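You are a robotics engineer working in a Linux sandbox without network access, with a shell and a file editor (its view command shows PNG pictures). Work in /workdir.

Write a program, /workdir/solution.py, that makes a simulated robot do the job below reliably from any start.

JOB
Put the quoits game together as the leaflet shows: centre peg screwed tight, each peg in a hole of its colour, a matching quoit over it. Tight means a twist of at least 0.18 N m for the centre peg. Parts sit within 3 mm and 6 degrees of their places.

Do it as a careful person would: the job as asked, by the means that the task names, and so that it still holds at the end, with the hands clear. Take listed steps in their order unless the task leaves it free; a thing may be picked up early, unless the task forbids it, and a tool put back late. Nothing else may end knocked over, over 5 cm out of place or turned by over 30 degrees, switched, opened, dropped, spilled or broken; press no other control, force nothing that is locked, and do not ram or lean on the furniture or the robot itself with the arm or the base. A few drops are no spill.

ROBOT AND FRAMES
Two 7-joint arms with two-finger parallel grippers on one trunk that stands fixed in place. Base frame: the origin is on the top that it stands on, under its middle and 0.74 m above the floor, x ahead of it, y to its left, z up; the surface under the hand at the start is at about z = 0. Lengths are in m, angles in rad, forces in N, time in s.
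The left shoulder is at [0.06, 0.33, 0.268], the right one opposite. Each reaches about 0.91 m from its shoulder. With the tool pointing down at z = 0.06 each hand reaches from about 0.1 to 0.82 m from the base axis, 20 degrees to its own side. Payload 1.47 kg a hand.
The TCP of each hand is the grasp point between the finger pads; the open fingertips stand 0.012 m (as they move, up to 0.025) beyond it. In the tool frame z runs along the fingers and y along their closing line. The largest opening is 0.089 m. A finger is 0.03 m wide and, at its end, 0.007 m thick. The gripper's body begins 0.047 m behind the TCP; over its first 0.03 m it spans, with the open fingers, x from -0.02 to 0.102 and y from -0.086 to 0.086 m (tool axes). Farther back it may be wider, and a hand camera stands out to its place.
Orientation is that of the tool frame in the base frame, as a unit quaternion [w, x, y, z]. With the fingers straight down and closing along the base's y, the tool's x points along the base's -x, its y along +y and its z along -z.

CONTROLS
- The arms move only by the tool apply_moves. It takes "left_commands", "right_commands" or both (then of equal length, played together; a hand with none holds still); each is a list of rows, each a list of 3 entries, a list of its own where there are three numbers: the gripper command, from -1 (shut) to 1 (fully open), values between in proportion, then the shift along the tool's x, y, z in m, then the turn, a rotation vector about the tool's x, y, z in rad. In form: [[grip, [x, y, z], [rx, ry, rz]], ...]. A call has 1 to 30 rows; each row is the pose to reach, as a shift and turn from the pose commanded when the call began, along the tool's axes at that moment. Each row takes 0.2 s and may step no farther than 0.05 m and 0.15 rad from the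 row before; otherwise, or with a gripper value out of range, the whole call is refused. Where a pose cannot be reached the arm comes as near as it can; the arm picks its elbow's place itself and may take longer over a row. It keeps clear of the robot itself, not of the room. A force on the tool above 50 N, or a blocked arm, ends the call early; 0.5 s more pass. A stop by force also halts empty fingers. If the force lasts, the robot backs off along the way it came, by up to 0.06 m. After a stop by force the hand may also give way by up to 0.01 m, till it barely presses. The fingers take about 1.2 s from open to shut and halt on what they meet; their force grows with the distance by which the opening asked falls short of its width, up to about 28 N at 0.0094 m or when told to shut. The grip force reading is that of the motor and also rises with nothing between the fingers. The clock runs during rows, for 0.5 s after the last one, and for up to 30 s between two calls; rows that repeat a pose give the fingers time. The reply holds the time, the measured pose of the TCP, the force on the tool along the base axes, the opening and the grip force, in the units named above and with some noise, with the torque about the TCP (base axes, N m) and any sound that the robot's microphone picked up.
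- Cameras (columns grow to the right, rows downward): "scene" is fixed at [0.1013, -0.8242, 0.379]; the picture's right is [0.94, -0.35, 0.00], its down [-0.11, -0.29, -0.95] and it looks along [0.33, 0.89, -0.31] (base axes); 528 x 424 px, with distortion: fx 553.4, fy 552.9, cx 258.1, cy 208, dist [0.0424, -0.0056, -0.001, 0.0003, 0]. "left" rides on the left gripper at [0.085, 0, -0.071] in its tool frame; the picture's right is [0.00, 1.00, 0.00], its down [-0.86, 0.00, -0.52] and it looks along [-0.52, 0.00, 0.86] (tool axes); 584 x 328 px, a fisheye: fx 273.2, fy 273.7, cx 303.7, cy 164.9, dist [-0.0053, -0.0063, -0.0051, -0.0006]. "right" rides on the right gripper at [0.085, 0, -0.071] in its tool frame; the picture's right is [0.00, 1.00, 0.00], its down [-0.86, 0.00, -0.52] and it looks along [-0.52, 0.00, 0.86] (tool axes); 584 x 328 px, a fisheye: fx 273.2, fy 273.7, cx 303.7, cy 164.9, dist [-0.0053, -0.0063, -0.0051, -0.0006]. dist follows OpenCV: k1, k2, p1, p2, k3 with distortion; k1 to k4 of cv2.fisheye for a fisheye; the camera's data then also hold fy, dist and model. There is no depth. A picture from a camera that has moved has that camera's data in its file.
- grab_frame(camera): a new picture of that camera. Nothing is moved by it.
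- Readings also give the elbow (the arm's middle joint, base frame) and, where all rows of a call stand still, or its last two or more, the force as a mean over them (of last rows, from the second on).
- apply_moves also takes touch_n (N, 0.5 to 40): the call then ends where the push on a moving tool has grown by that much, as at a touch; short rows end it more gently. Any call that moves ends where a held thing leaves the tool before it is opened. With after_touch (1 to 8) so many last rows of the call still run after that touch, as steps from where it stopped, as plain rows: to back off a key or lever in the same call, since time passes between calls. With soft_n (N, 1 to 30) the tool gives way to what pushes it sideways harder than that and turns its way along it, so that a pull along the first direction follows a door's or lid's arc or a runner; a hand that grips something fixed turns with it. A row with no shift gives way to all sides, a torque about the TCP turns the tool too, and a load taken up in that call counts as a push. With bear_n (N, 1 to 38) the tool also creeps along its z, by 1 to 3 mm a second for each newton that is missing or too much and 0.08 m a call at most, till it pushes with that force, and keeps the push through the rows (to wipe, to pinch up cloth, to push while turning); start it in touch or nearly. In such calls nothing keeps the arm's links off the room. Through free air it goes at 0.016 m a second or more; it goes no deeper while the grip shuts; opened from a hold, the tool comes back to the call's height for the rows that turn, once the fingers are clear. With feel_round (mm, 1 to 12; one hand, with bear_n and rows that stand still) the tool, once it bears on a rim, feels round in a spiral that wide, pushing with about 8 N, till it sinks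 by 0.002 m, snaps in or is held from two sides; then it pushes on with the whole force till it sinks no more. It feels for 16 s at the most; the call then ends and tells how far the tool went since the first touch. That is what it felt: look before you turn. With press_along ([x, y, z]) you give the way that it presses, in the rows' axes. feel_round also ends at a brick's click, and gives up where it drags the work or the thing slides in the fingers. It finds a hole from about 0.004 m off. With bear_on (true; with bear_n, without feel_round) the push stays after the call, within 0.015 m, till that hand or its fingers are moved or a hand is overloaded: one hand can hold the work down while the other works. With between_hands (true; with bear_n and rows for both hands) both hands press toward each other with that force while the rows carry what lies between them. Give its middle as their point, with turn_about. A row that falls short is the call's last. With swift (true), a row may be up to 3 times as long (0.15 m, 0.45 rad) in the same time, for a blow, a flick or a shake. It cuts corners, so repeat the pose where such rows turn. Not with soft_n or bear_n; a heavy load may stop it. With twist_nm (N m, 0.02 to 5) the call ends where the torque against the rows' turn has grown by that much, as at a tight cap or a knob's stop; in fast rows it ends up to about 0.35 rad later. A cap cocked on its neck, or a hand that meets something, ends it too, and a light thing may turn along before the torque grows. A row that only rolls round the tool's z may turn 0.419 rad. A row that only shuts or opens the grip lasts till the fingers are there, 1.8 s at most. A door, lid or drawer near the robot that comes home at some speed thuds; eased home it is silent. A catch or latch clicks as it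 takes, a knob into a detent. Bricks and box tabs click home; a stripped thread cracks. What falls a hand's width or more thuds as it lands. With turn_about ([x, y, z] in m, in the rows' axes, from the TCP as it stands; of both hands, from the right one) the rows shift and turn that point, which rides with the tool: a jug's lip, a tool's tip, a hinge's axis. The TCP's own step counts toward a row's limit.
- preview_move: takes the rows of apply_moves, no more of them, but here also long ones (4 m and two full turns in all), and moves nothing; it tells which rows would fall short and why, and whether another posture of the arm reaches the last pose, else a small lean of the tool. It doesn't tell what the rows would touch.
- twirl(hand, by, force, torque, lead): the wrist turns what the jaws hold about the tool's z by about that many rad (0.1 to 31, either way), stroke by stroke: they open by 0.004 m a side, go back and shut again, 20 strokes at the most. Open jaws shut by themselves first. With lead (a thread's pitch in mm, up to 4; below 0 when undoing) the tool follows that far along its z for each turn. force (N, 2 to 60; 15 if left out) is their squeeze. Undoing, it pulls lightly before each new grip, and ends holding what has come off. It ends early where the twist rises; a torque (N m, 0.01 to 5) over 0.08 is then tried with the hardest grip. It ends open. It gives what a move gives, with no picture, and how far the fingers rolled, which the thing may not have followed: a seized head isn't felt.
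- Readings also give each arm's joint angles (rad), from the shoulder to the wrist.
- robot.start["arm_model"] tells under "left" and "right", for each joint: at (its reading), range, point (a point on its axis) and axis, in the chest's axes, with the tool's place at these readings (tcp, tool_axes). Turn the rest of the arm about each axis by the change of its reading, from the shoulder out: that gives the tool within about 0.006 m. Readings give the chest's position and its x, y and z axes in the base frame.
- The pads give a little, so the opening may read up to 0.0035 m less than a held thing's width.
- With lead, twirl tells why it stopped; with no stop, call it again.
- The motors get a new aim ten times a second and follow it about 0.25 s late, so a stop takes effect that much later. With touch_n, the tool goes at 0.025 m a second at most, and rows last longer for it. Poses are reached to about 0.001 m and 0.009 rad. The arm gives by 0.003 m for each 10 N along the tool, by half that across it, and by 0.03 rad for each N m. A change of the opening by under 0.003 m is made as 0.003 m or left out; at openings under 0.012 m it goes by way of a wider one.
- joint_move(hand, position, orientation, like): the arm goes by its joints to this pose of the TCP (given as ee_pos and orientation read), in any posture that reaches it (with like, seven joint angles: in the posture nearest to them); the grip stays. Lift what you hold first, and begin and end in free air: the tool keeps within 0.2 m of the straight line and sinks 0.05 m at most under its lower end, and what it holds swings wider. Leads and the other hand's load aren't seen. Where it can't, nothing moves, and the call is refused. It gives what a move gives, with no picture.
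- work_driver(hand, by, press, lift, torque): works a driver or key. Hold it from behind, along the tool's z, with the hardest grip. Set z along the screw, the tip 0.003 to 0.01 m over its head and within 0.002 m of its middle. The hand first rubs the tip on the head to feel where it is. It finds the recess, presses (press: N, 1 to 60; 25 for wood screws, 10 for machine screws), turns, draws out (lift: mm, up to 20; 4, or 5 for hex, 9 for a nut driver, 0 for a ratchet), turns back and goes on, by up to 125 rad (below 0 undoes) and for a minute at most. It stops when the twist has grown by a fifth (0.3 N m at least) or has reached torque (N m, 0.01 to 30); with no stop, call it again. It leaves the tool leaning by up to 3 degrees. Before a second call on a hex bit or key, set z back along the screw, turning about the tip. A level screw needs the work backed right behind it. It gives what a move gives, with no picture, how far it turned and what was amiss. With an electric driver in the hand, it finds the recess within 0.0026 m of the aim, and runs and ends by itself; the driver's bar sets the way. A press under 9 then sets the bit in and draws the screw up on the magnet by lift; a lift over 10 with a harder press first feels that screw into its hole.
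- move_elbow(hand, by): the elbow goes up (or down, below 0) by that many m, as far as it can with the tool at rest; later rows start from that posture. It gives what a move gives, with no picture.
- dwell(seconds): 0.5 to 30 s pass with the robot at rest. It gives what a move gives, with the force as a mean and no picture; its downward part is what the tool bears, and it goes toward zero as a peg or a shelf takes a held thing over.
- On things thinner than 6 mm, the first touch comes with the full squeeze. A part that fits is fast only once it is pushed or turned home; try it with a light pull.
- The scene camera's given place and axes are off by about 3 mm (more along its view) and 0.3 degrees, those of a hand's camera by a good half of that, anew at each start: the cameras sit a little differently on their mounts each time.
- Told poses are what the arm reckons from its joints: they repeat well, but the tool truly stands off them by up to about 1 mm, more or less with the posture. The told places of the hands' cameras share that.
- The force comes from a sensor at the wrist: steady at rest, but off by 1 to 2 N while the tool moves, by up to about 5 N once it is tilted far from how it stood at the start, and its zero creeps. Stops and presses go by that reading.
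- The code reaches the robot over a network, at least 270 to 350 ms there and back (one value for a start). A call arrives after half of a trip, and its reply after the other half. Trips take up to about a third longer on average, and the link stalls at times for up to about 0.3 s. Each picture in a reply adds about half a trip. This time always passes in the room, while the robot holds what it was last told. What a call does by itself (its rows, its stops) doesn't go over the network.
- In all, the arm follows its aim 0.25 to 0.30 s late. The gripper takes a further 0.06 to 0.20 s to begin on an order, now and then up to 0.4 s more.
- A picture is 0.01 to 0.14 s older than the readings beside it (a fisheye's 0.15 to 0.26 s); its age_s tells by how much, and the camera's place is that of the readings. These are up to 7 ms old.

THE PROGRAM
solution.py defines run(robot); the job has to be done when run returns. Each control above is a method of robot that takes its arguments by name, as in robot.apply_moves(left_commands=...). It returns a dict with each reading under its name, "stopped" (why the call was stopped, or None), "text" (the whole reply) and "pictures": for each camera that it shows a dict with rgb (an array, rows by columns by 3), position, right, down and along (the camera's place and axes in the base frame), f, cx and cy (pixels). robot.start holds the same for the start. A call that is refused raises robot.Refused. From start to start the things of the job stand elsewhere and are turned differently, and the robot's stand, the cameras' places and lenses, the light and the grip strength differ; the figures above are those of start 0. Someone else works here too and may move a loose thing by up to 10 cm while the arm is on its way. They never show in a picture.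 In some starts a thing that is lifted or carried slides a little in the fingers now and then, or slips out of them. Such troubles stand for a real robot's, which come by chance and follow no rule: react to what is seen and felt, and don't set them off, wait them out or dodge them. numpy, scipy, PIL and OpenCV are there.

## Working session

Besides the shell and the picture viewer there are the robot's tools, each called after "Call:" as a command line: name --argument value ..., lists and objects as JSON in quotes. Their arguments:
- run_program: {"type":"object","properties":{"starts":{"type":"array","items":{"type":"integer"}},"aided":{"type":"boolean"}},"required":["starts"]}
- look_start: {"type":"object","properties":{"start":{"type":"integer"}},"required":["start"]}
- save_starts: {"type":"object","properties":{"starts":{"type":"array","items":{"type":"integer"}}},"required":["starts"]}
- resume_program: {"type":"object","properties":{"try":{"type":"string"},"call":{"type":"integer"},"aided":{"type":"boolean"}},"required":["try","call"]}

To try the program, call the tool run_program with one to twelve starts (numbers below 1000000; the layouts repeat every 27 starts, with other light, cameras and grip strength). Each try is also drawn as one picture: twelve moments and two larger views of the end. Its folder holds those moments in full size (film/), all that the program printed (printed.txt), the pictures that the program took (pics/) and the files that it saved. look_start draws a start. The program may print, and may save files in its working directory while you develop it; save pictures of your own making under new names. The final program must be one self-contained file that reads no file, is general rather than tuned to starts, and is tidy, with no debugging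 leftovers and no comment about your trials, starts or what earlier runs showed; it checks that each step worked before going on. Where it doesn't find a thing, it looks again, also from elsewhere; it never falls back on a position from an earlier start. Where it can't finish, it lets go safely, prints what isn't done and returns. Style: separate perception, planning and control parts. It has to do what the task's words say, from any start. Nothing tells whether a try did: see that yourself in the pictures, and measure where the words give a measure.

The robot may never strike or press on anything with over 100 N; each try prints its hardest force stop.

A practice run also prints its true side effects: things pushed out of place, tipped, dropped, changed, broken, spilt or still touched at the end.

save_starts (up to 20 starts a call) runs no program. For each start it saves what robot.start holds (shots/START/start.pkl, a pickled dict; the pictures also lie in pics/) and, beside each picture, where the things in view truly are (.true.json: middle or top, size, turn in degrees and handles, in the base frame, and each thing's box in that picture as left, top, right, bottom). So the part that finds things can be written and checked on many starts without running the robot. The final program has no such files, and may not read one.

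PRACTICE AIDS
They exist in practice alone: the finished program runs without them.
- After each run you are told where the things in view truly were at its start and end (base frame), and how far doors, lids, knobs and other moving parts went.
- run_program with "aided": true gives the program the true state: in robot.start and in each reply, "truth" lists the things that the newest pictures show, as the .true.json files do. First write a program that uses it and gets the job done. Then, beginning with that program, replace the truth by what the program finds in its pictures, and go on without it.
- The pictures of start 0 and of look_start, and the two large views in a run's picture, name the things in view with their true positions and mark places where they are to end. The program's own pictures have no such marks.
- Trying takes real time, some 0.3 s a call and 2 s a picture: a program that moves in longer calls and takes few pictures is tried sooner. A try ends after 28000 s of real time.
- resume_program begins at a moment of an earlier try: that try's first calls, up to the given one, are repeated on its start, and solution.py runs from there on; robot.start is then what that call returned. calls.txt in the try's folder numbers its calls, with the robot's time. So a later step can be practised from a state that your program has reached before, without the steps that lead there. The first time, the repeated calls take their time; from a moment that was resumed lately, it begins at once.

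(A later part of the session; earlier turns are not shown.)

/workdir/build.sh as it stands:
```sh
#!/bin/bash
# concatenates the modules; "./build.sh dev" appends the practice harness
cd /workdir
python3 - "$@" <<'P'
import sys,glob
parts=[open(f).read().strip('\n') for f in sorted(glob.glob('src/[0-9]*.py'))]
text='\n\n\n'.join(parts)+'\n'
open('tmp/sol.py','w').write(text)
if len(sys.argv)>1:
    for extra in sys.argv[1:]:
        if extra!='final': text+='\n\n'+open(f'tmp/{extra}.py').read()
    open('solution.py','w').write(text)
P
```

```bash
cd /workdir && cat src/50_edges* src/55_scene*
```

```text
# ---- Exact poses from edges -------------------------------------------------

@dataclass
class Outline:
    """Edge points in a part's frame, their tangents, the way out of the part, and the colours inside."""
    points: np.ndarray
    along: np.ndarray
    out: np.ndarray
    colours: dict

    def where(self, keep):
        return Outline(self.points[keep], self.along[keep], self.out[keep], self.colours)


def tube_outline(centres, along, radius, eye, colours):
    along = np.broadcast_to(along, centres.shape)
    sight = eye - centres
    sight = sight - along * np.sum(sight * along, axis=1, keepdims=True)
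    tip = np.minimum(radius / np.linalg.norm(sight, axis=1, keepdims=True), 0.9)
    side = np.cross(along, unit(sight)) * np.sqrt(1 - tip ** 2)
    out = np.vstack([unit(sight) * tip + side, unit(sight) * tip - side])
    return Outline(np.vstack([centres, centres]) + radius * out, np.vstack([along, along]), out, colours)


def rod_outline(start, end, radius, eye, colours):
    return tube_outline(lattice([0], [0], np.arange(start, end, 0.003)), UP, radius, eye, colours)


def foot_outline(z, radius, eye, colours):
    """The stretch of a cylinder's lower rim that stands out against the background."""
    out = circle(1.0, 0.0, 40)
    rim = Outline(radius * out + z * UP, np.cross(UP, out), out - UP, colours)
    facing = np.sum(out * unit(eye - rim.points), axis=1)
    return rim.where(facing > 0.05 if eye[2] > z else facing < -0.05)


def head_outline(z, radius, eye, colours):
    sight = unit(eye - z * UP)
    across = unit(np.cross(sight, UP + 1e-6))
    out = circle(1.0, 0.0, 32)[:, :2] @ np.array([across, np.cross(sight, across)])
    return Outline(z * UP + radius * out, np.cross(sight, out), out, colours).where(out[:, 2] > -0.05)


def disc_outline(x, colour):
    out = circle(1.0, 0.0, 40)
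    return Outline(circle(DISC_RADIUS, BAR[2], 40, x), np.cross(UP, out), out, {colour: 1.0})


def stud_hole_outline():
    out = -circle(1.0, 0.0, 20)
    return Outline(circle(STUD_HOLE_RADIUS, BAR[2], 20), np.cross(UP, out), out, {"wood": 1.0, "brown": -1.0})


def top_outline(size, xs, colours):
    """Stretches of the edges of a block's top."""
    sides = lattice(np.r_[-xs, xs], [-size[1] / 2, size[1] / 2], [size[2]])
    ends = lattice([-size[0] / 2, size[0] / 2], np.linspace(-0.35, 0.35, 4) * size[1], [size[2]])
    out = np.vstack([np.sign(sides) * [0, 1, 0], np.sign(ends) * [1, 0, 0]])
    return Outline(np.vstack([sides, ends]), np.cross(UP, out), out, colours)


def quoit_outlines(view, quoit, eye):
    """The coloured sleeves, wherever the picture shows them, and the rope; undersides are lost in shadow."""
    centres = circle(QUOIT_RADIUS, QUOIT_TUBE, 72)
    sleeve = view.sample(carry(quoit.pose, centres))[0][:, COLOURS.index(quoit.colour)] > 0.5
    outlines = [tube_outline(centres[where], unit(np.cross(UP, centres[where])), radius, eye, {colour: 1.0})
                for where, radius, colour in ((sleeve, QUOIT_TUBE, quoit.colour), (~sleeve, ROPE_RADIUS, "wood"))]
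    return [outline.where(outline.out[:, 2] > -0.3) for outline in outlines]


def outlines_of(view, part):
    """The part's edges as a view's camera sees them."""
    own, eye = {part.colour: 1.0}, carry(inverse(part.pose), view.eye)
    if part.kind == "bar":
        hole = [stud_hole_outline()] if part.name == "upper bar" and part.pose[2, 3] > 0.015 else []
        return hole + [disc_outline(HOLE_OFFSET, part.colour), disc_outline(-HOLE_OFFSET, part.colour),
                       top_outline(BAR, np.linspace(0.03, 0.085, 8), {"wood": 1.0, "brown": -0.7})]
    if part.kind == "holder":
        outline = top_outline(HOLDER, np.linspace(0.005, 0.095, 8), {"mat": -1.0})
        outline.points[np.sum(outline.out * (eye - outline.points), axis=1) > 0, 2] = 0  # the foot of the sides in view
        return [outline]
    if part.kind == "quoit":
        return quoit_outlines(view, part, eye)
    if part.kind == "centre peg":
        return [foot_outline(0.0, COLLAR_RADIUS, eye, own), rod_outline(0.002, COLLAR_LENGTH - 0.001, COLLAR_RADIUS, eye, own),
                rod_outline(COLLAR_LENGTH + 0.005, 0.089, CENTRE_RADIUS, eye, own),
                head_outline(CENTRE_LENGTH - CENTRE_RADIUS, CENTRE_RADIUS, eye, own)]
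    outlines = [foot_outline(TENON_LENGTH, PEG_RADIUS, eye, own), rod_outline(TENON_LENGTH + 0.002, 0.072, PEG_RADIUS, eye, own),
                head_outline(PEG_LENGTH - PEG_RADIUS, PEG_RADIUS, eye, own)]
    return outlines + [foot_outline(0.0, TENON_RADIUS, eye, {"wood": 1.0})] * int(part.lying)


@dataclass
class Edges:
    """Outline points matched to a picture: where each was found, and how far it is trusted."""
    view: View
    points: np.ndarray
    found: np.ndarray
    normals: np.ndarray
    weights: np.ndarray

    def misses(self, pose, camera=None):
        return np.sum((self.view.project(carry(pose, self.points), camera) - self.found) * self.normals, axis=1)

    def support(self, pose):
        """The share of the outline in view that lies on an edge."""
        if len(self.points) < 12:
            return 0.0
        return np.mean((self.weights > 0.2) & (np.abs(self.misses(pose)) < 1.2))


def match_edges(view, pose, outlines, reach):
    """Looks across the outlines, `reach` pixels each way, for where the part's colours end."""
    steps = np.arange(-reach - 3.5, reach + 3.51, 0.5)
    matched = []
    for outline in outlines:
        outline = outline.where(view.sees(carry(pose, outline.points)) if len(outline.points) else [])
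        if not len(outline.points):
            continue
        uv, ahead, beyond = (view.project(carry(pose, outline.points + 1e-4 * way)) for way in (0, outline.along, outline.out))
        normals = unit((ahead - uv)[:, ::-1] * [1, -1])
        normals *= np.sign(np.sum(normals * (beyond - uv), axis=1, keepdims=True))
        lines = uv[:, None] + steps[:, None] * normals[:, None]
        inside = pixels_at(view.shares, lines) @ np.array([outline.colours.get(colour, 0.0) for colour in COLOURS])
        drop = (inside[:, :-8] - inside[:, 8:])[:, 3:-3]
        rough = np.argmax(drop * (1 - 0.3 * (steps[7:-7] / reach) ** 2), axis=1) + 7
        shade = np.sqrt(pixels_at(view.rgb, lines))
        rows = np.arange(len(uv))[:, None]
        window = rough[:, None] + np.arange(-5, 6)
        contrast = shade[rows[:, 0], rough + 6] - shade[rows[:, 0], rough - 6]
        slope = np.sum((shade[rows, window + 1] - shade[rows, window - 1]) * unit(contrast)[:, None], axis=-1)
        slope = np.maximum(slope - 0.5 * slope.max(axis=1, keepdims=True), 0) + 1e-9
        offset = np.sum(slope * steps[window], axis=1) / slope.sum(axis=1)
        weights = ramp(drop[rows[:, 0], rough - 7], 0.15, 0.5) * ramp(np.linalg.norm(contrast, axis=1), 0.3, 1.2)
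        matched.append((outline.points, uv + offset[:, None] * normals, normals, weights))
    empty = (np.zeros((0, 3)), np.zeros((0, 2)), np.zeros((0, 2)), np.zeros(0))
    return Edges(view, *map(np.concatenate, zip(empty, *matched)))


def match_part(view, part, reach):
    return match_edges(view, part.pose, outlines_of(view, part), reach)


def adjust(misses, weights, spreads, start, scale):
    """Robust least squares for unknowns that are expected within `spreads` of zero."""
    values = np.array(start, float)
    free = np.flatnonzero(spreads)
    for _ in range(4):
        miss = misses(values)
        slopes = np.array([misses(values + 1e-5 * np.eye(len(values))[k]) - miss for k in free]).T / 1e-5
        trust = weights / (1 + (miss / scale) ** 2) ** 2 / scale ** 2
        prior = 1 / np.asarray(spreads)[free] ** 2
        values[free] -= np.linalg.solve(slopes.T @ (slopes * trust[:, None]) + np.diag(prior),
                                        slopes.T @ (trust * miss) + prior * values[free])
    return values


def nudge(values):
    return shift(*values[:3]) @ turn(*values[3:])


ON_TABLE = (0.01, 0.01, 0, 0, 0, 0.1)
NEAR_TABLE = (0.01, 0.01, 0.002, 0.002, 0.002, 0.1)
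IN_HAND = (0.006, 0.002, 0.003, 0.03, 0.1, 0.03)
ROD_IN_HAND = (0.003, 0.002, 0.003, 0, 0, 0)
MOUNT = (0.0015, 0.0015, 0.002, 0.003, 0.003, 0.003)


def fit(view, part, spreads=ON_TABLE, frame=None, reaches=(7, 4, 2, 2), outlines=None):
    """Shifts and turns a part, along and about the axes of `frame`, onto its edges in a picture.

    Returns the support that the edges give, and the part in its new pose.
    """
    frame = shift(*part.middle) if frame is None else frame
    local, values = inverse(frame) @ part.pose, np.zeros(6)
    for reach in reaches:
        edges = match_edges(view, part.pose, outlines, reach) if outlines else match_part(view, part, reach)
        if edges.weights.sum() < 5:
            return 0.0, part
        values = adjust(lambda v: edges.misses(frame @ nudge(v) @ local), edges.weights, spreads, values, 0.45 * reach)
        part = part.at(frame @ nudge(values) @ local)
    return edges.support(part.pose), part


def along_sight(eye, pose, point, height):
    """Slides a pose along the line of sight through one of its points, until that point is at this height.

    A picture tells directions far better than distances. Two things that are placed in this way
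    share the camera's errors, so that these drop out of the way from one to the other.
    """
    place = carry(pose, point)
    return shift(*(place - eye) * (height - place[2]) / (place[2] - eye[2])) @ pose


def fit_bar(view, bar, point, reaches=(7, 4, 2, 2)):
    """Like `fit`, for a bar on the table, with the best accuracy at one point of its top."""
    support, found = fit(view, bar, NEAR_TABLE, reaches=reaches)
    x, y, _ = carry(along_sight(view.eye, found.pose, point, BAR[2]), point)
    return support, bar.at(flat_pose(x, y, heading(found.pose)) @ shift(-point[0], -point[1]))


def calibrate(views, parts, mount):
    """The camera's true place on its mount: the one at which all views agree on where the parts are."""
    poses, values = [part.pose for part in parts], np.zeros(6 + 3 * len(parts))
    values[:6] = np.r_[mount[:3, 3], rotvec(mount)]

    def placed(v, k):
        return poses[k] @ flat_pose(*v[6 + 3 * k:9 + 3 * k])

    for reach in (4, 2, 2):
        seen = []
        for view in views:
            view.pose = view.given @ nudge(values[:6])
            seen += [(k, match_part(view, part.at(placed(values, k)), reach)) for k, part in enumerate(parts)
                     if np.linalg.norm(part.middle - view.eye) < min(0.6, 1.8 * view.eye[2])]
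        seen = [(k, edges) for k, edges in seen if edges.weights.sum() > 15]
        if not seen:
            return mount
        values = adjust(lambda v: np.concatenate([e.misses(placed(v, k), e.view.given @ nudge(v[:6])) for k, e in seen]),
                        0.2 * np.concatenate([edges.weights for _, edges in seen]),
                        np.r_[MOUNT, [0.01, 0.01, 0.05] * len(parts)], values, 0.4 * reach)
    for view in views:
        view.pose = view.given @ nudge(values[:6])
    return nudge(values[:6])
# ---- Keeping track of the parts ---------------------------------------------

def recognise(view, part):
    """Support for a part close to where it is expected, and the part as the picture shows it."""
    score, part = sharpen(view, part, turning=part.kind in ("bar", "holder") or part.lying)
    if score < 0.12:
        return 0.0, part
    if part.kind == "bar":
        return fit_bar(view, part, BAR[2] * UP)
    fits = [fit(view, part)]
    if part.lying and part.kind == "centre peg":  # its colour doesn't tell its head from its foot
        fits.append(fit(view, part.at(lying_pose(part, *part.middle[:2], np.arctan2(*-part.pose[1::-1, 2])))))
    return max(fits, key=lambda item: item[0])


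def in_plain_view(view, part):
    distance = np.linalg.norm(part.middle - view.eye)
    share = view.sees(part.placed_balls()[:, :3]).mean()
    return distance < min(0.5, 1.7 * view.eye[2]) and share > (0.3 if part.kind == "bar" else 0.55)


def overlap(part, other):
    ours, theirs = part.placed_balls(), other.placed_balls()
    return np.any(np.linalg.norm(ours[:, None, :3] - theirs[:, :3], axis=-1) < 0.8 * (ours[:, None, 3] + theirs[:, 3]))


def find_in_hand(view, part, tool):
    """Support for a held part, and the part as the picture shows it, also if it has slid in the fingers."""
    spreads = ROD_IN_HAND if part.is_rod else IN_HAND
    support, found = fit(view, part, spreads, tool)
    if support < 0.6:
        fits = [fit(view, part.at(tool @ shift(x, 0, z) @ turn(y=pitch) @ inverse(tool) @ part.pose), spreads, tool)
                for x, z, pitch in lattice([0, -0.008, 0.008], [0, 0.008], [0, -0.08, 0.08, -0.17, 0.17, -0.3, 0.3])]
        support, found = max([(support, found)] + [item for item in fits if item[0] > support + 0.15], key=lambda item: item[0])
    point = {"bar": BAR[2], "peg": TENON_LENGTH, "centre peg": 0.0}[part.kind] * UP
    risen = (found.pose @ inverse(part.pose) @ tool - tool)[2, 3]
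    if abs(risen) < 0.004:  # the height in the fingers is known better than the picture tells it
        found = found.at(along_sight(view.eye, found.pose, point, carry(found.pose, point)[2] - risen))
    return support, found


def find_quoit_in_hand(view, quoit, tool, squeeze):
    """Like `find_in_hand`. The fingers flatten a quoit along their closing line; it can only slide across that."""
    level = flat_pose(*tool[:2, 3], np.arctan2(-tool[0, 1], tool[1, 1]))
    flattened = tool @ np.diag([1, 1 - QUOIT_GIVE * squeeze, 1, 1]) @ inverse(tool) @ quoit.pose
    fits = [fit(view, quoit.at(shift(*x * level[:3, 0]) @ flattened), (0.006, 0.002, 0, 0, 0, 0), level)
            for x in (0, -0.008, 0.008)]
    support, found = max(fits, key=lambda item: item[0])
    slide = (found.pose - flattened)[:3, 3] @ level[:3, 0]
    return support, quoit.at(shift(*slide * level[:3, 0]) @ quoit.pose)


class Scene:
    """What is known of the room and the parts: which are found, where they are and which are in place."""

    def __init__(self, room):
        self.room, self.parts, self.held = room, [], None
        self.missing = game_parts()
        self.lower, self.upper, self.centre = self.missing[:3]
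        self.seats = seats_of(self.lower, self.upper)
        self.holder = Part("holder", "brown", np.eye(4))
        self.missing.append(self.holder)

    @property
    def built(self):
        return [seat.part for seat in self.seats if seat.part]

    @property
    def loose(self):
        return [part for part in self.parts if part not in self.built + [self.held, self.holder]]

    def lose(self, part):
        if part in self.parts:
            self.parts.remove(part)
            self.missing.append(part)

    def relocate(self, part, pose):
        """Gives a part a new pose; what is built on a bar goes with it."""
        if part not in self.built or part.kind != "bar":
            part.pose = pose
            return
        part.pose = nearest_same(part, pose, part.pose)
        other = self.upper if part is self.lower else self.lower
        if other in self.built:
            askew = wrap(heading(other.pose) - heading(pose) - np.pi / 2, np.pi)
            other.pose = flat_pose(*pose[:2, 3], heading(other.pose) - askew + np.clip(askew, -NOTCH_PLAY, NOTCH_PLAY))
        for seat in self.seats[2:]:
            if seat.part:
                seat.part.pose = seat.pose

    def candidates(self, colour_map, part, least):
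        """Where a missing part may be, as (score, part), the best first."""
        ways = [part.at(np.eye(4) if part.lying or part.pose[2, 3] > 0.01 else shift(z=part.pose[2, 3]))]
        ways += [part.at(lying_pose(part))] if part.is_rod else []
        found = sorted((item for way in ways for item in search(colour_map, self.room, way, least)), key=lambda item: -item[0])
        alike = [other for other in self.parts if other is not part and (other.kind, other.colour) == (part.kind, part.colour)]
        return [item for item in found if not any(overlap(item[1], other) for other in alike)]

    def take_stock(self, views):
        """Looks for the missing parts; returns points at which a closer look may find the rest."""
        colour_map, hints = ColourMap(views, self.room.table[:3, 3], 0.82, 0.004), []
        for part in list(self.missing):
            found = self.candidates(colour_map, part, 0.12)
            if found and found[0][0] > 0.36:
                self.relocate(part, found[0][1].pose)
                self.missing.remove(part)
                self.parts.append(part)
            else:
                hints += [candidate.middle for _, candidate in found[:2]]
        weight = ndimage.uniform_filter(np.minimum(colour_map.sheet(1)[..., -1], 8), 15)[::10, ::10].ravel()
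        places = lattice(colour_map.xs[::10], colour_map.ys[::10], [0])
        order = np.argsort(weight + 3 * np.linalg.norm(places - [0.3, 0, 0], axis=1))
        return hints + list(places[order][self.room.is_open(places[order], 0.08)])

    def track(self, view, wanted=None):
        """Brings the poses of the flat parts, and of the wanted one, up to date; returns those that the picture shows."""
        view = view.without([self.held] if self.held else [])
        bare = view.without([part for part in self.built if part.kind != "bar"])
        seen = []
        for part in sorted(self.parts, key=lambda part: part is wanted):
            own = bare if part in self.built else view
            passed_over = part is self.held or part.kind != "bar" and (part in self.built or part.is_rod and not part.lying)
            if part not in self.parts or part is not wanted and (passed_over or not in_plain_view(own, part)):
                continue
            support, found = recognise(own, part)
            if support < 0.5 and (part is wanted or likeness(own, part, part.pose[None])[0] < 0.12):
                support, found = self.find_moved(view, part)
            if support >= 0.5:
                if part is self.holder and np.abs(nearest_same(part, found.pose, part.pose) - part.pose).max() > 0.15:
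                    self.lose_pegs_in_holder()
                self.relocate(part, found.pose)
                seen.append(part)
        return seen

    def find_moved(self, view, part):
        """Like `recognise`, for a part that somebody may have moved."""
        view = view.without([other for other in self.parts if other.colour == part.colour and other.kind != "bar"
                             and other is not part and not (other in self.built and part in self.built)])
        for _, candidate in self.candidates(ColourMap([view], part.middle, 0.28, 0.003), part, 0.3):
            support, found = recognise(view, candidate)
            if support > 0.6 and np.linalg.norm(found.middle - part.middle) < 0.2:
                return support, found
        return 0.0, part

    def lose_pegs_in_holder(self):
        for part in self.loose:
            if part.kind == "peg" and self.over_holder(part):
                self.lose(part)

    def over_holder(self, part):
        local = np.abs(carry(inverse(self.holder.pose), part.middle))
        return self.holder in self.parts and local[0] < HOLDER[0] / 2 and local[1] < HOLDER[1] / 2

    def measure_seat(self, view, seat):
        """Fits the bar that carries a seat, and at a peg's hole the disc round it, to a close picture."""
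        view = view.without([part for part in self.parts if part is self.held or part.is_rod or part.kind == "quoit"])
        x = HOLE_OFFSET * np.sign(seat.local[0, 3])
        support, bar = fit_bar(view, seat.bar, np.array([x, 0, BAR[2]]), (5, 3, 2, 2))
        if support > 0.5 and x:
            _, bar = fit(view, bar, (0.001, 0.001, 0, 0, 0, 0), reaches=(2, 2), outlines=[disc_outline(x, bar.colour)])
        if support > 0.5:
            self.relocate(seat.bar, bar.pose)
        return support > 0.5

    def find_seated(self, view, seat):
        """Support for the part of a seat, and the part as the picture shows it."""
        part = seat.part.at(seat.pose)
        if part.kind == "bar":
            return recognise(view.without([other for other in self.built if other.kind != "bar"]), part)
        view = view.without([other for other in self.built if other.is_rod and other is not seat.part])
        eye, outlines = carry(inverse(part.pose), view.eye), []
        for outline in outlines_of(view, part):  # edges in front of the disc, which has their colour, don't show
            behind = eye + (outline.points - eye) * (view.eye[2] - BAR[2]) / (eye[2] - outline.points[:, 2:])
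            outlines.append(outline.where(np.hypot(*behind[:, :2].T) > DISC_RADIUS + 0.002))
        spreads = (0.0005, 0.0005, 0, 0.04, 0.04, 0) if part.is_rod else (0.01, 0.01, 0, 0, 0, 0)
        return fit(view, part, spreads, seat.pose, (10, 6, 3, 2, 2), outlines)

    def is_in_place(self, seat, part):
        square = part.kind != "bar" or abs(wrap(heading(part.pose) - heading(seat.pose), np.pi)) < np.radians(4)
        return (square and lean(part.pose) < np.radians(6)
                and apart(part.pose, seat.pose) < (0.0018 if part.kind == "quoit" else 0.003))
```

```bash
cd /workdir && cp -r src /tmp/src_014 && ./build.sh dev && python3 -c "import ast;ast.parse(open('solution.py').read())"
```

```text
(no output)
```

Call:
run_program --starts '[21,2,9,16]' --aided true

```text
start 21: the program ran to its end; ended at 1085 s after 506 calls; force stops 0; side effects: none; picture: runs/014_start21/film.png
truly, at the start (base frame, m): lower bar middle [0.3, 0.02, 0.016], turned -92.0 degrees; upper bar middle [0.189, 0.266, 0.01], turned 97.0 degrees; blue peg middle [0.372, 0.402, 0.055], turned -100.0 degrees; blue quoit middle [0.413, -0.134, 0.007], turned 6.0 degrees; red peg middle [0.363, 0.353, 0.055], turned -100.0 degrees; red quoit middle [0.345, -0.402, 0.007], turned -68.0 degrees; red peg middle [0.354, 0.304, 0.055], turned -100.0 degrees; red quoit middle [0.431, 0.051, 0.007], turned -90.0 degrees; blue peg middle [0.345, 0.255, 0.055], turned -100.0 degrees; blue quoit middle [0.193, -0.192, 0.007], turned -138.0 degrees; centre peg middle [0.456, 0.217, 0.014], turned -116.0 degrees; leaflet middle [0.624, 0.081, 0.133], turned -90.0 degrees; peg holder middle [0.358, 0.328, 0.011], turned -100.0 degrees
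truly, at the end (base frame, m): lower bar middle [0.304, 0.008, 0.016], turned -94.0 degrees; upper bar middle [0.303, 0.008, 0.01], turned -3.0 degrees; blue peg middle [0.196, 0.014, 0.053], turned 166.0 degrees; blue quoit middle [0.412, 0.003, 0.027], turned 19.0 degrees; red peg middle [0.296, -0.1, 0.053], turned -180.0 degrees; red quoit middle [0.296, -0.099, 0.027], turned -29.0 degrees; red peg middle [0.311, 0.116, 0.053], turned -135.0 degrees; red quoit middle [0.311, 0.117, 0.027], turned -74.0 degrees; blue peg middle [0.411, 0.002, 0.053], turned -119.0 degrees; blue quoit middle [0.195, 0.014, 0.027], turned -52.0 degrees; centre peg middle [0.304, 0.008, 0.079], turned -81.0 degrees; peg holder middle [0.358, 0.328, 0.011], turned -100.0 degrees; leaflet middle [0.624, 0.081, 0.133], turned -90.0 degrees
5 missing ['blue quoit']
[ 917 1074 p84 c428]  LOOK AT [ 0.52 -0.4   0.  ]
[ 923 1079 p85 c431]   stock 6 missing ['blue quoit']
[ 923 1079 p85 c431]  LOOK AT [ 0.24 -0.56  0.  ]
[ 926 1083 p86 c433]   stock 7 missing ['blue quoit']
[ 926 1083 p86 c433]  LOOK AT [0.56 0.6  0.  ]
[ 932 1088 p87 c436]   stock 8 missing ['blue quoit']
[ 932 1088 p87 c436]  LOOK AT [0.04 0.   0.  ]
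[ 939 1094 p88 c439]   stock 9 missing ['blue quoit']
[ 939 1094 p88 c439]  LOOK AT [0.2 0.  0. ]
[ 942 1098 p89 c441]   stock 10 missing ['blue quoit']
[ 942 1098 p89 c441]  LOOK AT [0.04 0.6  0.  ]
[ 949 1104 p90 c444]   stock 11 missing ['blue quoit']
[ 949 1104 p90 c444]  LOOK AT [ 0.28 -0.12  0.  ]
[ 955 1109 p91 c447]   stock 12 missing ['blue quoit']
[ 955 1109 p91 c447]  LOOK AT [0.32 0.08 0.  ]
[ 967 1119 p92 c452]   stock 13 missing ['blue quoit']
[ 967 1119 p92 c452]  LOOK AT [ 0.64 -0.4   0.  ]
Trouble: not found: blue quoit
[ 971 1123 p93 c454]  LOOK AT [0.41 0.   0.  ]
[ 975 1126 p94 c456]   stock 1 missing ['blue quoit']
[ 975 1126 p94 c456]  LOOK AT [ 0.28 -0.12  0.  ]
[ 987 1136 p95 c461]   stock 2 missing ['blue quoit']
[ 987 1136 p95 c461]  LOOK AT [ 0.36 -0.28  0.  ]
[ 992 1141 p96 c464]   stock 3 missing ['blue quoit']
[ 992 1141 p96 c464]  LOOK AT [0.32 0.28 0.  ]
[1008 1153 p97 c470]   stock 4 missing ['blue quoit']
[1008 1153 p97 c470]  LOOK AT [0.04 0.32 0.  ]
[1008 1153 p97 c470]  LOOK AT [ 0.04 -0.32  0.  ]
[1008 1153 p97 c470]  LOOK AT [0.4  0.44 0.  ]
[1018 1162 p98 c475]   stock 5 missing ['blue quoit']
[1018 1162 p98 c475]  LOOK AT [ 0.44 -0.44  0.  ]
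[1027 1169 p99 c479]   stock 6 missing ['blue quoit']
[1027 1169 p99 c479]  LOOK AT [0.56 0.56 0.  ]
[1034 1175 p100 c482]   stock 7 missing ['blue quoit']
[1034 1175 p100 c482]  LOOK AT [0.04 0.   0.  ]
[1041 1181 p101 c485]   stock 8 missing ['blue quoit']
[1041 1181 p101 c485]  LOOK AT [ 0.64 -0.56  0.  ]
[1050 1190 p102 c489]   stock 9 missing ['blue quoit']
[1050 1190 p102 c489]  LOOK AT [ 0.04 -0.56  0.  ]
[1056 1195 p103 c492]   stock 10 missing ['blue quoit']
[1056 1195 p103 c492]  LOOK AT [0.28 0.12 0.  ]
[1064 1202 p104 c495]   stock 11 missing ['blue quoit']
[1064 1202 p104 c495]  LOOK AT [0.16 0.   0.  ]
[1068 1206 p105 c497]   stock 12 missing ['blue quoit']
[1068 1206 p105 c497]  LOOK AT [0.04 0.6  0.  ]
[1078 1214 p106 c501]   stock 13 missing ['blue quoit']
[1078 1214 p106 c501]  LOOK AT [0.28 0.   0.  ]
Trouble: not found: blue quoit
[1084 1220 p107 c504] CAPPED
[1084 1220 p107 c504] END

start 2: the program ran to its end; ended at 944 s after 447 calls; force stops 0; side effects: none; picture: runs/014_start2/film.png
truly, at the start (base frame, m): lower bar middle [0.302, 0.098, 0.016], turned -53.0 degrees; upper bar middle [0.413, 0.556, 0.01], turned 27.0 degrees; blue peg middle [0.612, 0.514, 0.055], turned -144.0 degrees; blue quoit middle [0.383, 0.208, 0.007], turned 22.0 degrees; red peg middle [0.572, 0.484, 0.055], turned -144.0 degrees; red quoit middle [0.107, 0.102, 0.007], turned 167.0 degrees; red peg middle [0.532, 0.455, 0.055], turned -144.0 degrees; red quoit middle [0.323, 0.348, 0.007], turned -116.0 degrees; blue peg middle [0.492, 0.425, 0.055], turned -144.0 degrees; blue quoit middle [0.132, -0.147, 0.007], turned -120.0 degrees; centre peg middle [0.529, 0.285, 0.014], turned -165.0 degrees; leaflet middle [0.617,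 -0.01, 0.133], turned -138.0 degrees; peg holder middle [0.552, 0.469, 0.011], turned -144.0 degrees
truly, at the end (base frame, m): lower bar middle [0.281, 0.002, 0.016], turned -74.0 degrees; upper bar middle [0.28, 0.002, 0.01], turned -164.0 degrees; blue peg middle [0.384, 0.031, 0.053], turned 158.0 degrees; blue quoit middle [0.382, 0.032, 0.027], turned -178.0 degrees; red peg middle [0.252, 0.106, 0.053], turned 157.0 degrees; red quoit middle [0.251, 0.107, 0.027], turned 141.0 degrees; red peg middle [0.311, -0.102, 0.053], turned 142.0 degrees; red quoit middle [0.31, -0.102, 0.027], turned 67.0 degrees; blue peg middle [0.176, -0.028, 0.053], turned 127.0 degrees; blue quoit middle [0.177, -0.028, 0.027], turned 135.0 degrees; centre peg middle [0.281, 0.002, 0.079], turned -23.0 degrees
t right cost 5.0 at [0.381 0.032 0.03 ] tilt 50 q [ 1.5  0.6 -0.4  1.6 -0.4  1.7  2.5]
[ 786  934 p78 c373]   track 
Trouble: the blue quoit is not where it was seen
[ 786  934 p78 c373]  LOOK AT [0.38 0.03 0.  ]
[ 792  940 p79 c376]   stock 1 missing ['blue quoit']
[ 792  940 p79 c376]  LOOK AT [ 0.26 -0.15  0.  ]
[ 801  946 p79 c379]    JM off [-0.32  0.    0.32  0.   -0.01 -0.    0.01] [-0.26  0.03 -0.02  1.55 -0.03  1.06  0.11]
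[ 806  952 p80 c382]   stock 2 missing ['blue quoit']
[ 806  952 p80 c382]  LOOK AT [0.06 0.01 0.  ]
[ 810  955 p81 c384]   stock 3 missing ['blue quoit']
[ 810  955 p81 c384]  LOOK AT [-0.06  0.01  0.  ]
[ 821  967 p82 c388]   stock 4 missing ['blue quoit']
[ 821  967 p82 c388]  LOOK AT [ 0.22 -0.39  0.  ]
Trouble: the right arm finds no way to a rest
[ 821  968 p82 c388]  LOOK AT [0.38 0.03 0.  ]
[ 837  983 p83 c394]   stock 1 missing ['blue quoit']
[ 837  983 p83 c394]  LOOK AT [ 0.22 -0.11  0.  ]
[ 847  991 p84 c398]   stock 2 missing ['blue quoit']
[ 847  991 p84 c398]  LOOK AT [ 0.34 -0.23  0.  ]
[ 852  996 p85 c402]   stock 3 missing ['blue quoit']
[ 852  996 p85 c402]  LOOK AT [0.02 0.01 0.  ]
[ 865 1007 p86 c409]   stock 4 missing ['blue quoit']
[ 865 1007 p86 c409]  LOOK AT [0.3  0.33 0.  ]
[ 882 1025 p87 c415]   stock 5 missing ['blue quoit']
[ 882 1025 p87 c415]  LOOK AT [0.74 0.21 0.  ]
[ 889 1032 p88 c419]   stock 6 missing ['blue quoit']
[ 889 1032 p88 c419]  LOOK AT [ 0.06 -0.31  0.  ]
[ 889 1032 p88 c419]  LOOK AT [0.38 0.49 0.  ]
[ 896 1037 p89 c422]   stock 7 missing ['blue quoit']
[ 896 1037 p89 c422]  LOOK AT [0.94 0.29 0.  ]
[ 899 1040 p90 c424]   stock 8 missing ['blue quoit']
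[ 899 1040 p90 c424]  LOOK AT [0.54 0.77 0.  ]
[ 902 1044 p91 c426]   stock 9 missing ['blue quoit']
[ 902 1044 p91 c426]  LOOK AT [0.06 0.29 0.  ]
[ 908 1049 p92 c430]   stock 10 missing ['blue quoit']
[ 908 1049 p92 c430]  LOOK AT [0.26 0.13 0.  ]
[ 917 1057 p93 c434]   stock 11 missing ['blue quoit']
[ 917 1057 p93 c434]  LOOK AT [-0.14 -0.03  0.  ]
Trouble: the right arm finds no free way
[ 922 1064 p93 c435]  LOOK AT [0.38 0.03 0.  ]
[ 926 1068 p94 c438]   stock 1 missing ['blue quoit']
[ 926 1068 p94 c438]  LOOK AT [ 0.26 -0.15  0.  ]
[ 940 1079 p95 c444]   stock 2 missing ['blue quoit']
[ 940 1079 p95 c444]  LOOK AT [0.06 0.01 0.  ]
[ 944 1083 p96 c446]   stock 3 missing ['blue quoit']
[ 944 1083 p96 c446]  LOOK AT [-0.06  0.01  0.  ]
Trouble: the left arm finds no free way
[ 944 1086 p96 c446] CAPPED
[ 944 1086 p96 c446] END

start 9: the program ran to its end; ended at 824 s after 391 calls; force stops 0; side effects: none; picture: runs/014_start9/film.png
truly, at the start (base frame, m): lower bar middle [0.43, 0.142, 0.016], turned -126.0 degrees; upper bar middle [0.291, 0.436, 0.01], turned 77.0 degrees; blue peg middle [0.6, 0.439, 0.055], turned -131.0 degrees; blue quoit middle [0.249, 0.179, 0.007], turned -30.0 degrees; red peg middle [0.567, 0.402, 0.055], turned -131.0 degrees; red quoit middle [0.1, 0.125, 0.007], turned -118.0 degrees; red peg middle [0.534, 0.364, 0.055], turned -131.0 degrees; red quoit middle [0.411, 0.27, 0.007], turned 48.0 degrees; blue peg middle [0.501, 0.326, 0.055], turned -131.0 degrees; blue quoit middle [0.166, -0.171, 0.007], turned -123.0 degrees; centre peg middle [0.733, 0.448, 0.014], turned 110.0 degrees; leaflet middle [0.649, 0.053, 0.133], turned -140.0 degrees; peg holder middle [0.55, 0.383, 0.011], turned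 -131.0 degrees
truly, at the end (base frame, m): lower bar middle [0.329, -0.032, 0.016], turned -137.0 degrees; upper bar middle [0.329, -0.032, 0.01], turned -47.0 degrees; blue peg middle [0.255, 0.046, 0.053], turned 137.0 degrees; blue quoit middle [0.254, 0.046, 0.027], turned -47.0 degrees; red peg middle [0.25, -0.105, 0.053], turned 152.0 degrees; red quoit middle [0.25, -0.105, 0.027], turned -17.0 degrees; red peg middle [0.408, 0.041, 0.053], turned -178.0 degrees; red quoit middle [0.407, 0.04, 0.027], turned -134.0 degrees; blue peg middle [0.403, -0.11, 0.053], turned -178.0 degrees; blue quoit middle [0.402, -0.111, 0.027], turned -44.0 degrees; centre peg middle [0.329, -0.032, 0.079], turned 12.0 degrees
moved [0.0, 0.4, 0.0] [0.5,0.9,-1.0]t1/0.4
[ 810  971 p77 c380]   seat True [-0.6,-0.9,0.0]y0.5 [402.2, -110.6]
[ 810  971 p77 c380]   let go at [402.6, -110.1, 20.0] F [0.5, -1.1, 1.2]
[ 815  979 p78 c383]   seat True [-0.6,-0.4,0.0]y0.5 [402.2, -110.1]
[ 815  979 p78 c383]   seated blue quoit 0.69 off [0.0, 0.0] lean 0.0 [0.2,0.9,0.0]
[ 815  979 p78 c383] VERIFY 11
[ 815  979 p78 c383]  LOOK AT [ 0.33 -0.03  0.  ]
[ 820  983 p79 c386]   track lb[-0.8,-0.8,-0.0]y-0.3 ub[-0.8,-0.8,0.0]y0.3
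[ 820  983 p79 c386]   seat True [-1.0,-0.9,0.0]y-0.3 [328.0, -32.9]
[ 820  983 p79 c386]   seated lower bar 1.00 off [-0.0, -0.0] lean 0.0 [-1.0,-0.9,0.0]y-0.3
[ 820  983 p79 c386]   seat True [-1.0,-0.9,0.0]y-0.3 [328.0, -32.9]
[ 820  983 p79 c386]   seated upper bar 0.99 off [0.2, 0.2] lean 0.0 [-0.8,-0.8,-0.0]y0.3
[ 820  983 p79 c386]   seat True [-1.0,-0.9,0.0]y-0.3 [328.0, -32.9]
[ 820  983 p79 c386]   seated centre peg 0.95 off [0.0, -0.0] lean 0.5 [-0.7,-1.4,-0.5]
[ 820  983 p79 c386]   seat True [-1.5,-1.3,0.0]y-0.3 [248.1, -106.6]
[ 820  983 p79 c386]   seated red peg 0.85 off [-0.1, 0.0] lean 0.5 [-1.6,-1.7,-0.0]
[ 820  983 p79 c386]   seat True [-0.6,-0.5,0.0]y-0.3 [407.8, 40.7]
[ 820  983 p79 c386]   seated red peg 0.97 off [-0.0, 0.1] lean 0.4 [0.0,-0.1,-0.0]
[ 820  983 p79 c386]   seat True [-0.4,-1.4,0.0]y0.3 [402.7, -111.9]
[ 820  983 p79 c386]   seated blue peg 0.91 off [-0.0, 0.0] lean 0.5 [0.1,-1.7,-0.0]
[ 820  983 p79 c386]   seat True [-1.4,-0.3,0.0]y0.3 [253.5, 46.2]
[ 820  983 p79 c386]   seated blue peg 0.90 off [-0.1, -0.0] lean 0.3 [-1.8,0.1,-0.0]
[ 820  984 p79 c386]   seat True [-1.5,-1.3,0.0]y-0.3 [248.7, -106.0]
[ 820  984 p79 c386]   seated red quoit 0.55 off [-0.7, 0.1] lean 0.0 [-2.0,-1.0,0.0]
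[ 820  984 p79 c386]   seat True [-0.6,-0.5,0.0]y-0.3 [407.2, 40.2]
[ 820  984 p79 c386]   seated red quoit 0.49 off [-0.3, -0.7] lean 0.0 [-0.1,-0.5,0.0]
[ 820  984 p79 c386]   seat True [-0.4,-1.4,0.0]y0.3 [402.2, -111.3]
[ 820  984 p79 c386]   seated blue quoit 0.55 off [-0.9, 0.1] lean 0.0 [-0.7,-0.3,0.0]
[ 820  984 p79 c386]   seat True [-1.4,-0.3,0.0]y0.3 [254.1, 45.6]
[ 820  984 p79 c386]   seated blue quoit 0.55 off [-0.7, -0.3] lean 0.0 [-0.7,-0.7,0.0]
[ 820  984 p79 c386] final lb[-1.4,-0.3,0.0]y-0.3 ub[-1.4,-0.3,0.0]y0.3 cp[-1.4,-0.3,-0.5] rp[-1.7,-0.6,0.0] rp[-1.0,-0.1,0.0] bp[-1.3,-0.9,0.0] bp[-1.5,0.2,0.0] bq[0.1,-0.4,0.0] h? bq[-0.8,0.7,0.0] rq[-1.2,-0.0,0.0] rq[-0.6,0.4,0.0]
The quoits game is put together.
[ 824  987 p79 c387] END

start 16: the program ran to its end; ended at 809 s after 390 calls; force stops 0; side effects: quoit peg blue on the floor; picture: runs/014_start16/film.png
truly, at the start (base frame, m): lower bar middle [0.193, 0.368, 0.016], turned 144.0 degrees; upper bar middle [0.374, 0.166, 0.01], turned 61.0 degrees; blue peg middle [0.025, 0.167, 0.055], turned 35.0 degrees; blue quoit middle [0.496, 0.404, 0.007], turned -43.0 degrees; red peg middle [0.066, 0.196, 0.055], turned 35.0 degrees; red quoit middle [0.599, 0.559, 0.007], turned -3.0 degrees; red peg middle [0.107, 0.225, 0.055], turned 35.0 degrees; red quoit middle [0.288, 0.536, 0.007], turned 29.0 degrees; blue peg middle [0.147, 0.254, 0.055], turned 35.0 degrees; blue quoit middle [0.473, 0.633, 0.007], turned -40.0 degrees; centre peg middle [0.233, 0.016, 0.014], turned -87.0 degrees
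truly, at the end (base frame, m): lower bar middle [0.501, 0.05, 0.016], turned 163.0 degrees; upper bar middle [0.5, 0.05, 0.01], turned 73.0 degrees; blue quoit middle [0.446, -0.051, 0.022], turned -101.0 degrees; red peg middle [0.533, 0.023, 0.038], turned 145.0 degrees; red quoit middle [0.592, 0.035, 0.027], turned -35.0 degrees; red peg middle [0.276, 0.098, 0.009], turned 20.0 degrees; red quoit middle [0.551, 0.273, 0.007], turned -14.0 degrees; blue peg middle [0.532, 0.154, 0.053], turned 87.0 degrees; blue quoit middle [0.526, 0.165, 0.023], turned 20.0 degrees; centre peg middle [0.501, 0.05, 0.079], turned 78.0 degrees
855 p68 c343]   in hand 0.38 moved [1.0, 1.0, 0.0] [0.7,0.7,0.7]t1/0.3
[ 719  855 p68 c343]   seat True [-0.6,0.4,0.0]y0.3 [380.4, 226.6]
[ 726  864 p68 c347]    touch True [-0.2, 0.2, 0.4] F [0.1, 1.4, 1.1]
[ 726  866 p69 c348]   in hand 0.44 moved [-0.2, -0.2, 0.0] [-0.0,-0.3,-0.0]
[ 726  866 p69 c348]   seat True [0.0,0.4,0.0]y0.6 [380.5, 226.8]
[ 726  866 p69 c348]   let go at [380.0, 226.8, 20.0] F [0.1, 1.4, 1.1]
[ 730  873 p70 c351]   seat True [0.5,1.3,0.0]y0.2 [381.7, 227.5]
[ 730  873 p70 c351]   seated blue quoit 0.68 off [-1.2, -0.8] lean 0.0 [0.4,-0.4,0.0]
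[ 730  874 p70 c351] TAKE red quoit left cost 3.9 at [0.288 0.536 0.01 ] tilt 50 q [ 0.   0.2 -0.4  2.3 -0.6  1.4  2.6]
[ 741  883 p71 c355]   track rq[0.5,0.3,0.0]
[ 753  894 p71 c359]   took True 0.0143 24.2
[ 753  894 p71 c359]  BRING [[0.249, 0.153]]
[ 756  900 p72 c361]   in hand 0.46 moved [-0.2, -0.7, 0.0] [0.1,1.7,-1.0]t1/0.2
[ 756  900 p72 c361]   track ub[116.4,-135.2,0.0]y-66.2 h[-1.5,0.8,0.0]y0.5 lb[116.4,-135.2,0.0]y-67.9
[ 759  908 p72 c362]    SOUND {'heard': 'thud, thud'}
[ 759  910 p73 c363]   in hand 0.52 moved [-0.5, -0.1, 0.0] [0.8,0.5,-1.8]t2/0.1
[ 759  910 p73 c363]   track 
[ 759  910 p73 c363]   seat False [-20.6,-63.2,0.0]y-64.9 [457.1, 94.4]
Trouble: a move was refused (it found no way there; nothing moved)
[ 759  913 p73 c363] PUT BACK
[ 759  913 p73 c363]  BRING [[0.55, 0.225]]
[ 763  919 p73 c364]    SOUND {'heard': 'thud'}
[ 763  920 p74 c365]   in hand 0.55 moved [0.0, 0.3, 0.0] [0.4,1.3,-1.1]t1/0.2
[ 763  920 p74 c365]   track 
[ 765  922 p74 c366]   q [ 0.8  0.7 -0.4  1.6 -0.5  1.4  2.2]
[ 775  939 p75 c369]   track 
Trouble: the red quoit does not come to rest on the table
[ 775  939 p75 c369] PUT BACK
[ 775  939 p75 c369]  BRING [[0.55, 0.275]]
[ 777  942 p76 c371]   in hand 0.40 moved [-0.1, 0.3, 0.0] [-0.2,1.2,-3.0]t7/0.2
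[ 777  942 p76 c371]   track 
[ 779  944 p76 c372]   q [ 0.7  0.7 -0.4  1.5 -0.4  1.5  2.3]
[ 787  953 p76 c374]    touch True [0.2, -0.1, 1.4] F [2.0, -2.8, 2.0]
[ 787  953 p76 c374]   let go at [550.2, 274.9, -0.0] F [2.0, -2.8, 2.0]
[ 790  958 p77 c377]   track 
[ 790  958 p77 c377]  LOOK AT [0.55 0.27 0.  ]
[ 794  961 p78 c379]   stock 1 missing []
[ 794  962 p78 c379] TAKE red quoit left cost 3.0 at [0.549 0.273 0.01 ] tilt 50 q [ 0.8  0.6 -0.4  1.7 -0.5  1.5  2.4]
[ 800  966 p79 c382]   track rq[-0.3,-0.1,0.0]
Trouble: the fingers met something on their way down to the red quoit
[ 808  974 p79 c385] CAPPED
[ 808  974 p79 c385] END
```

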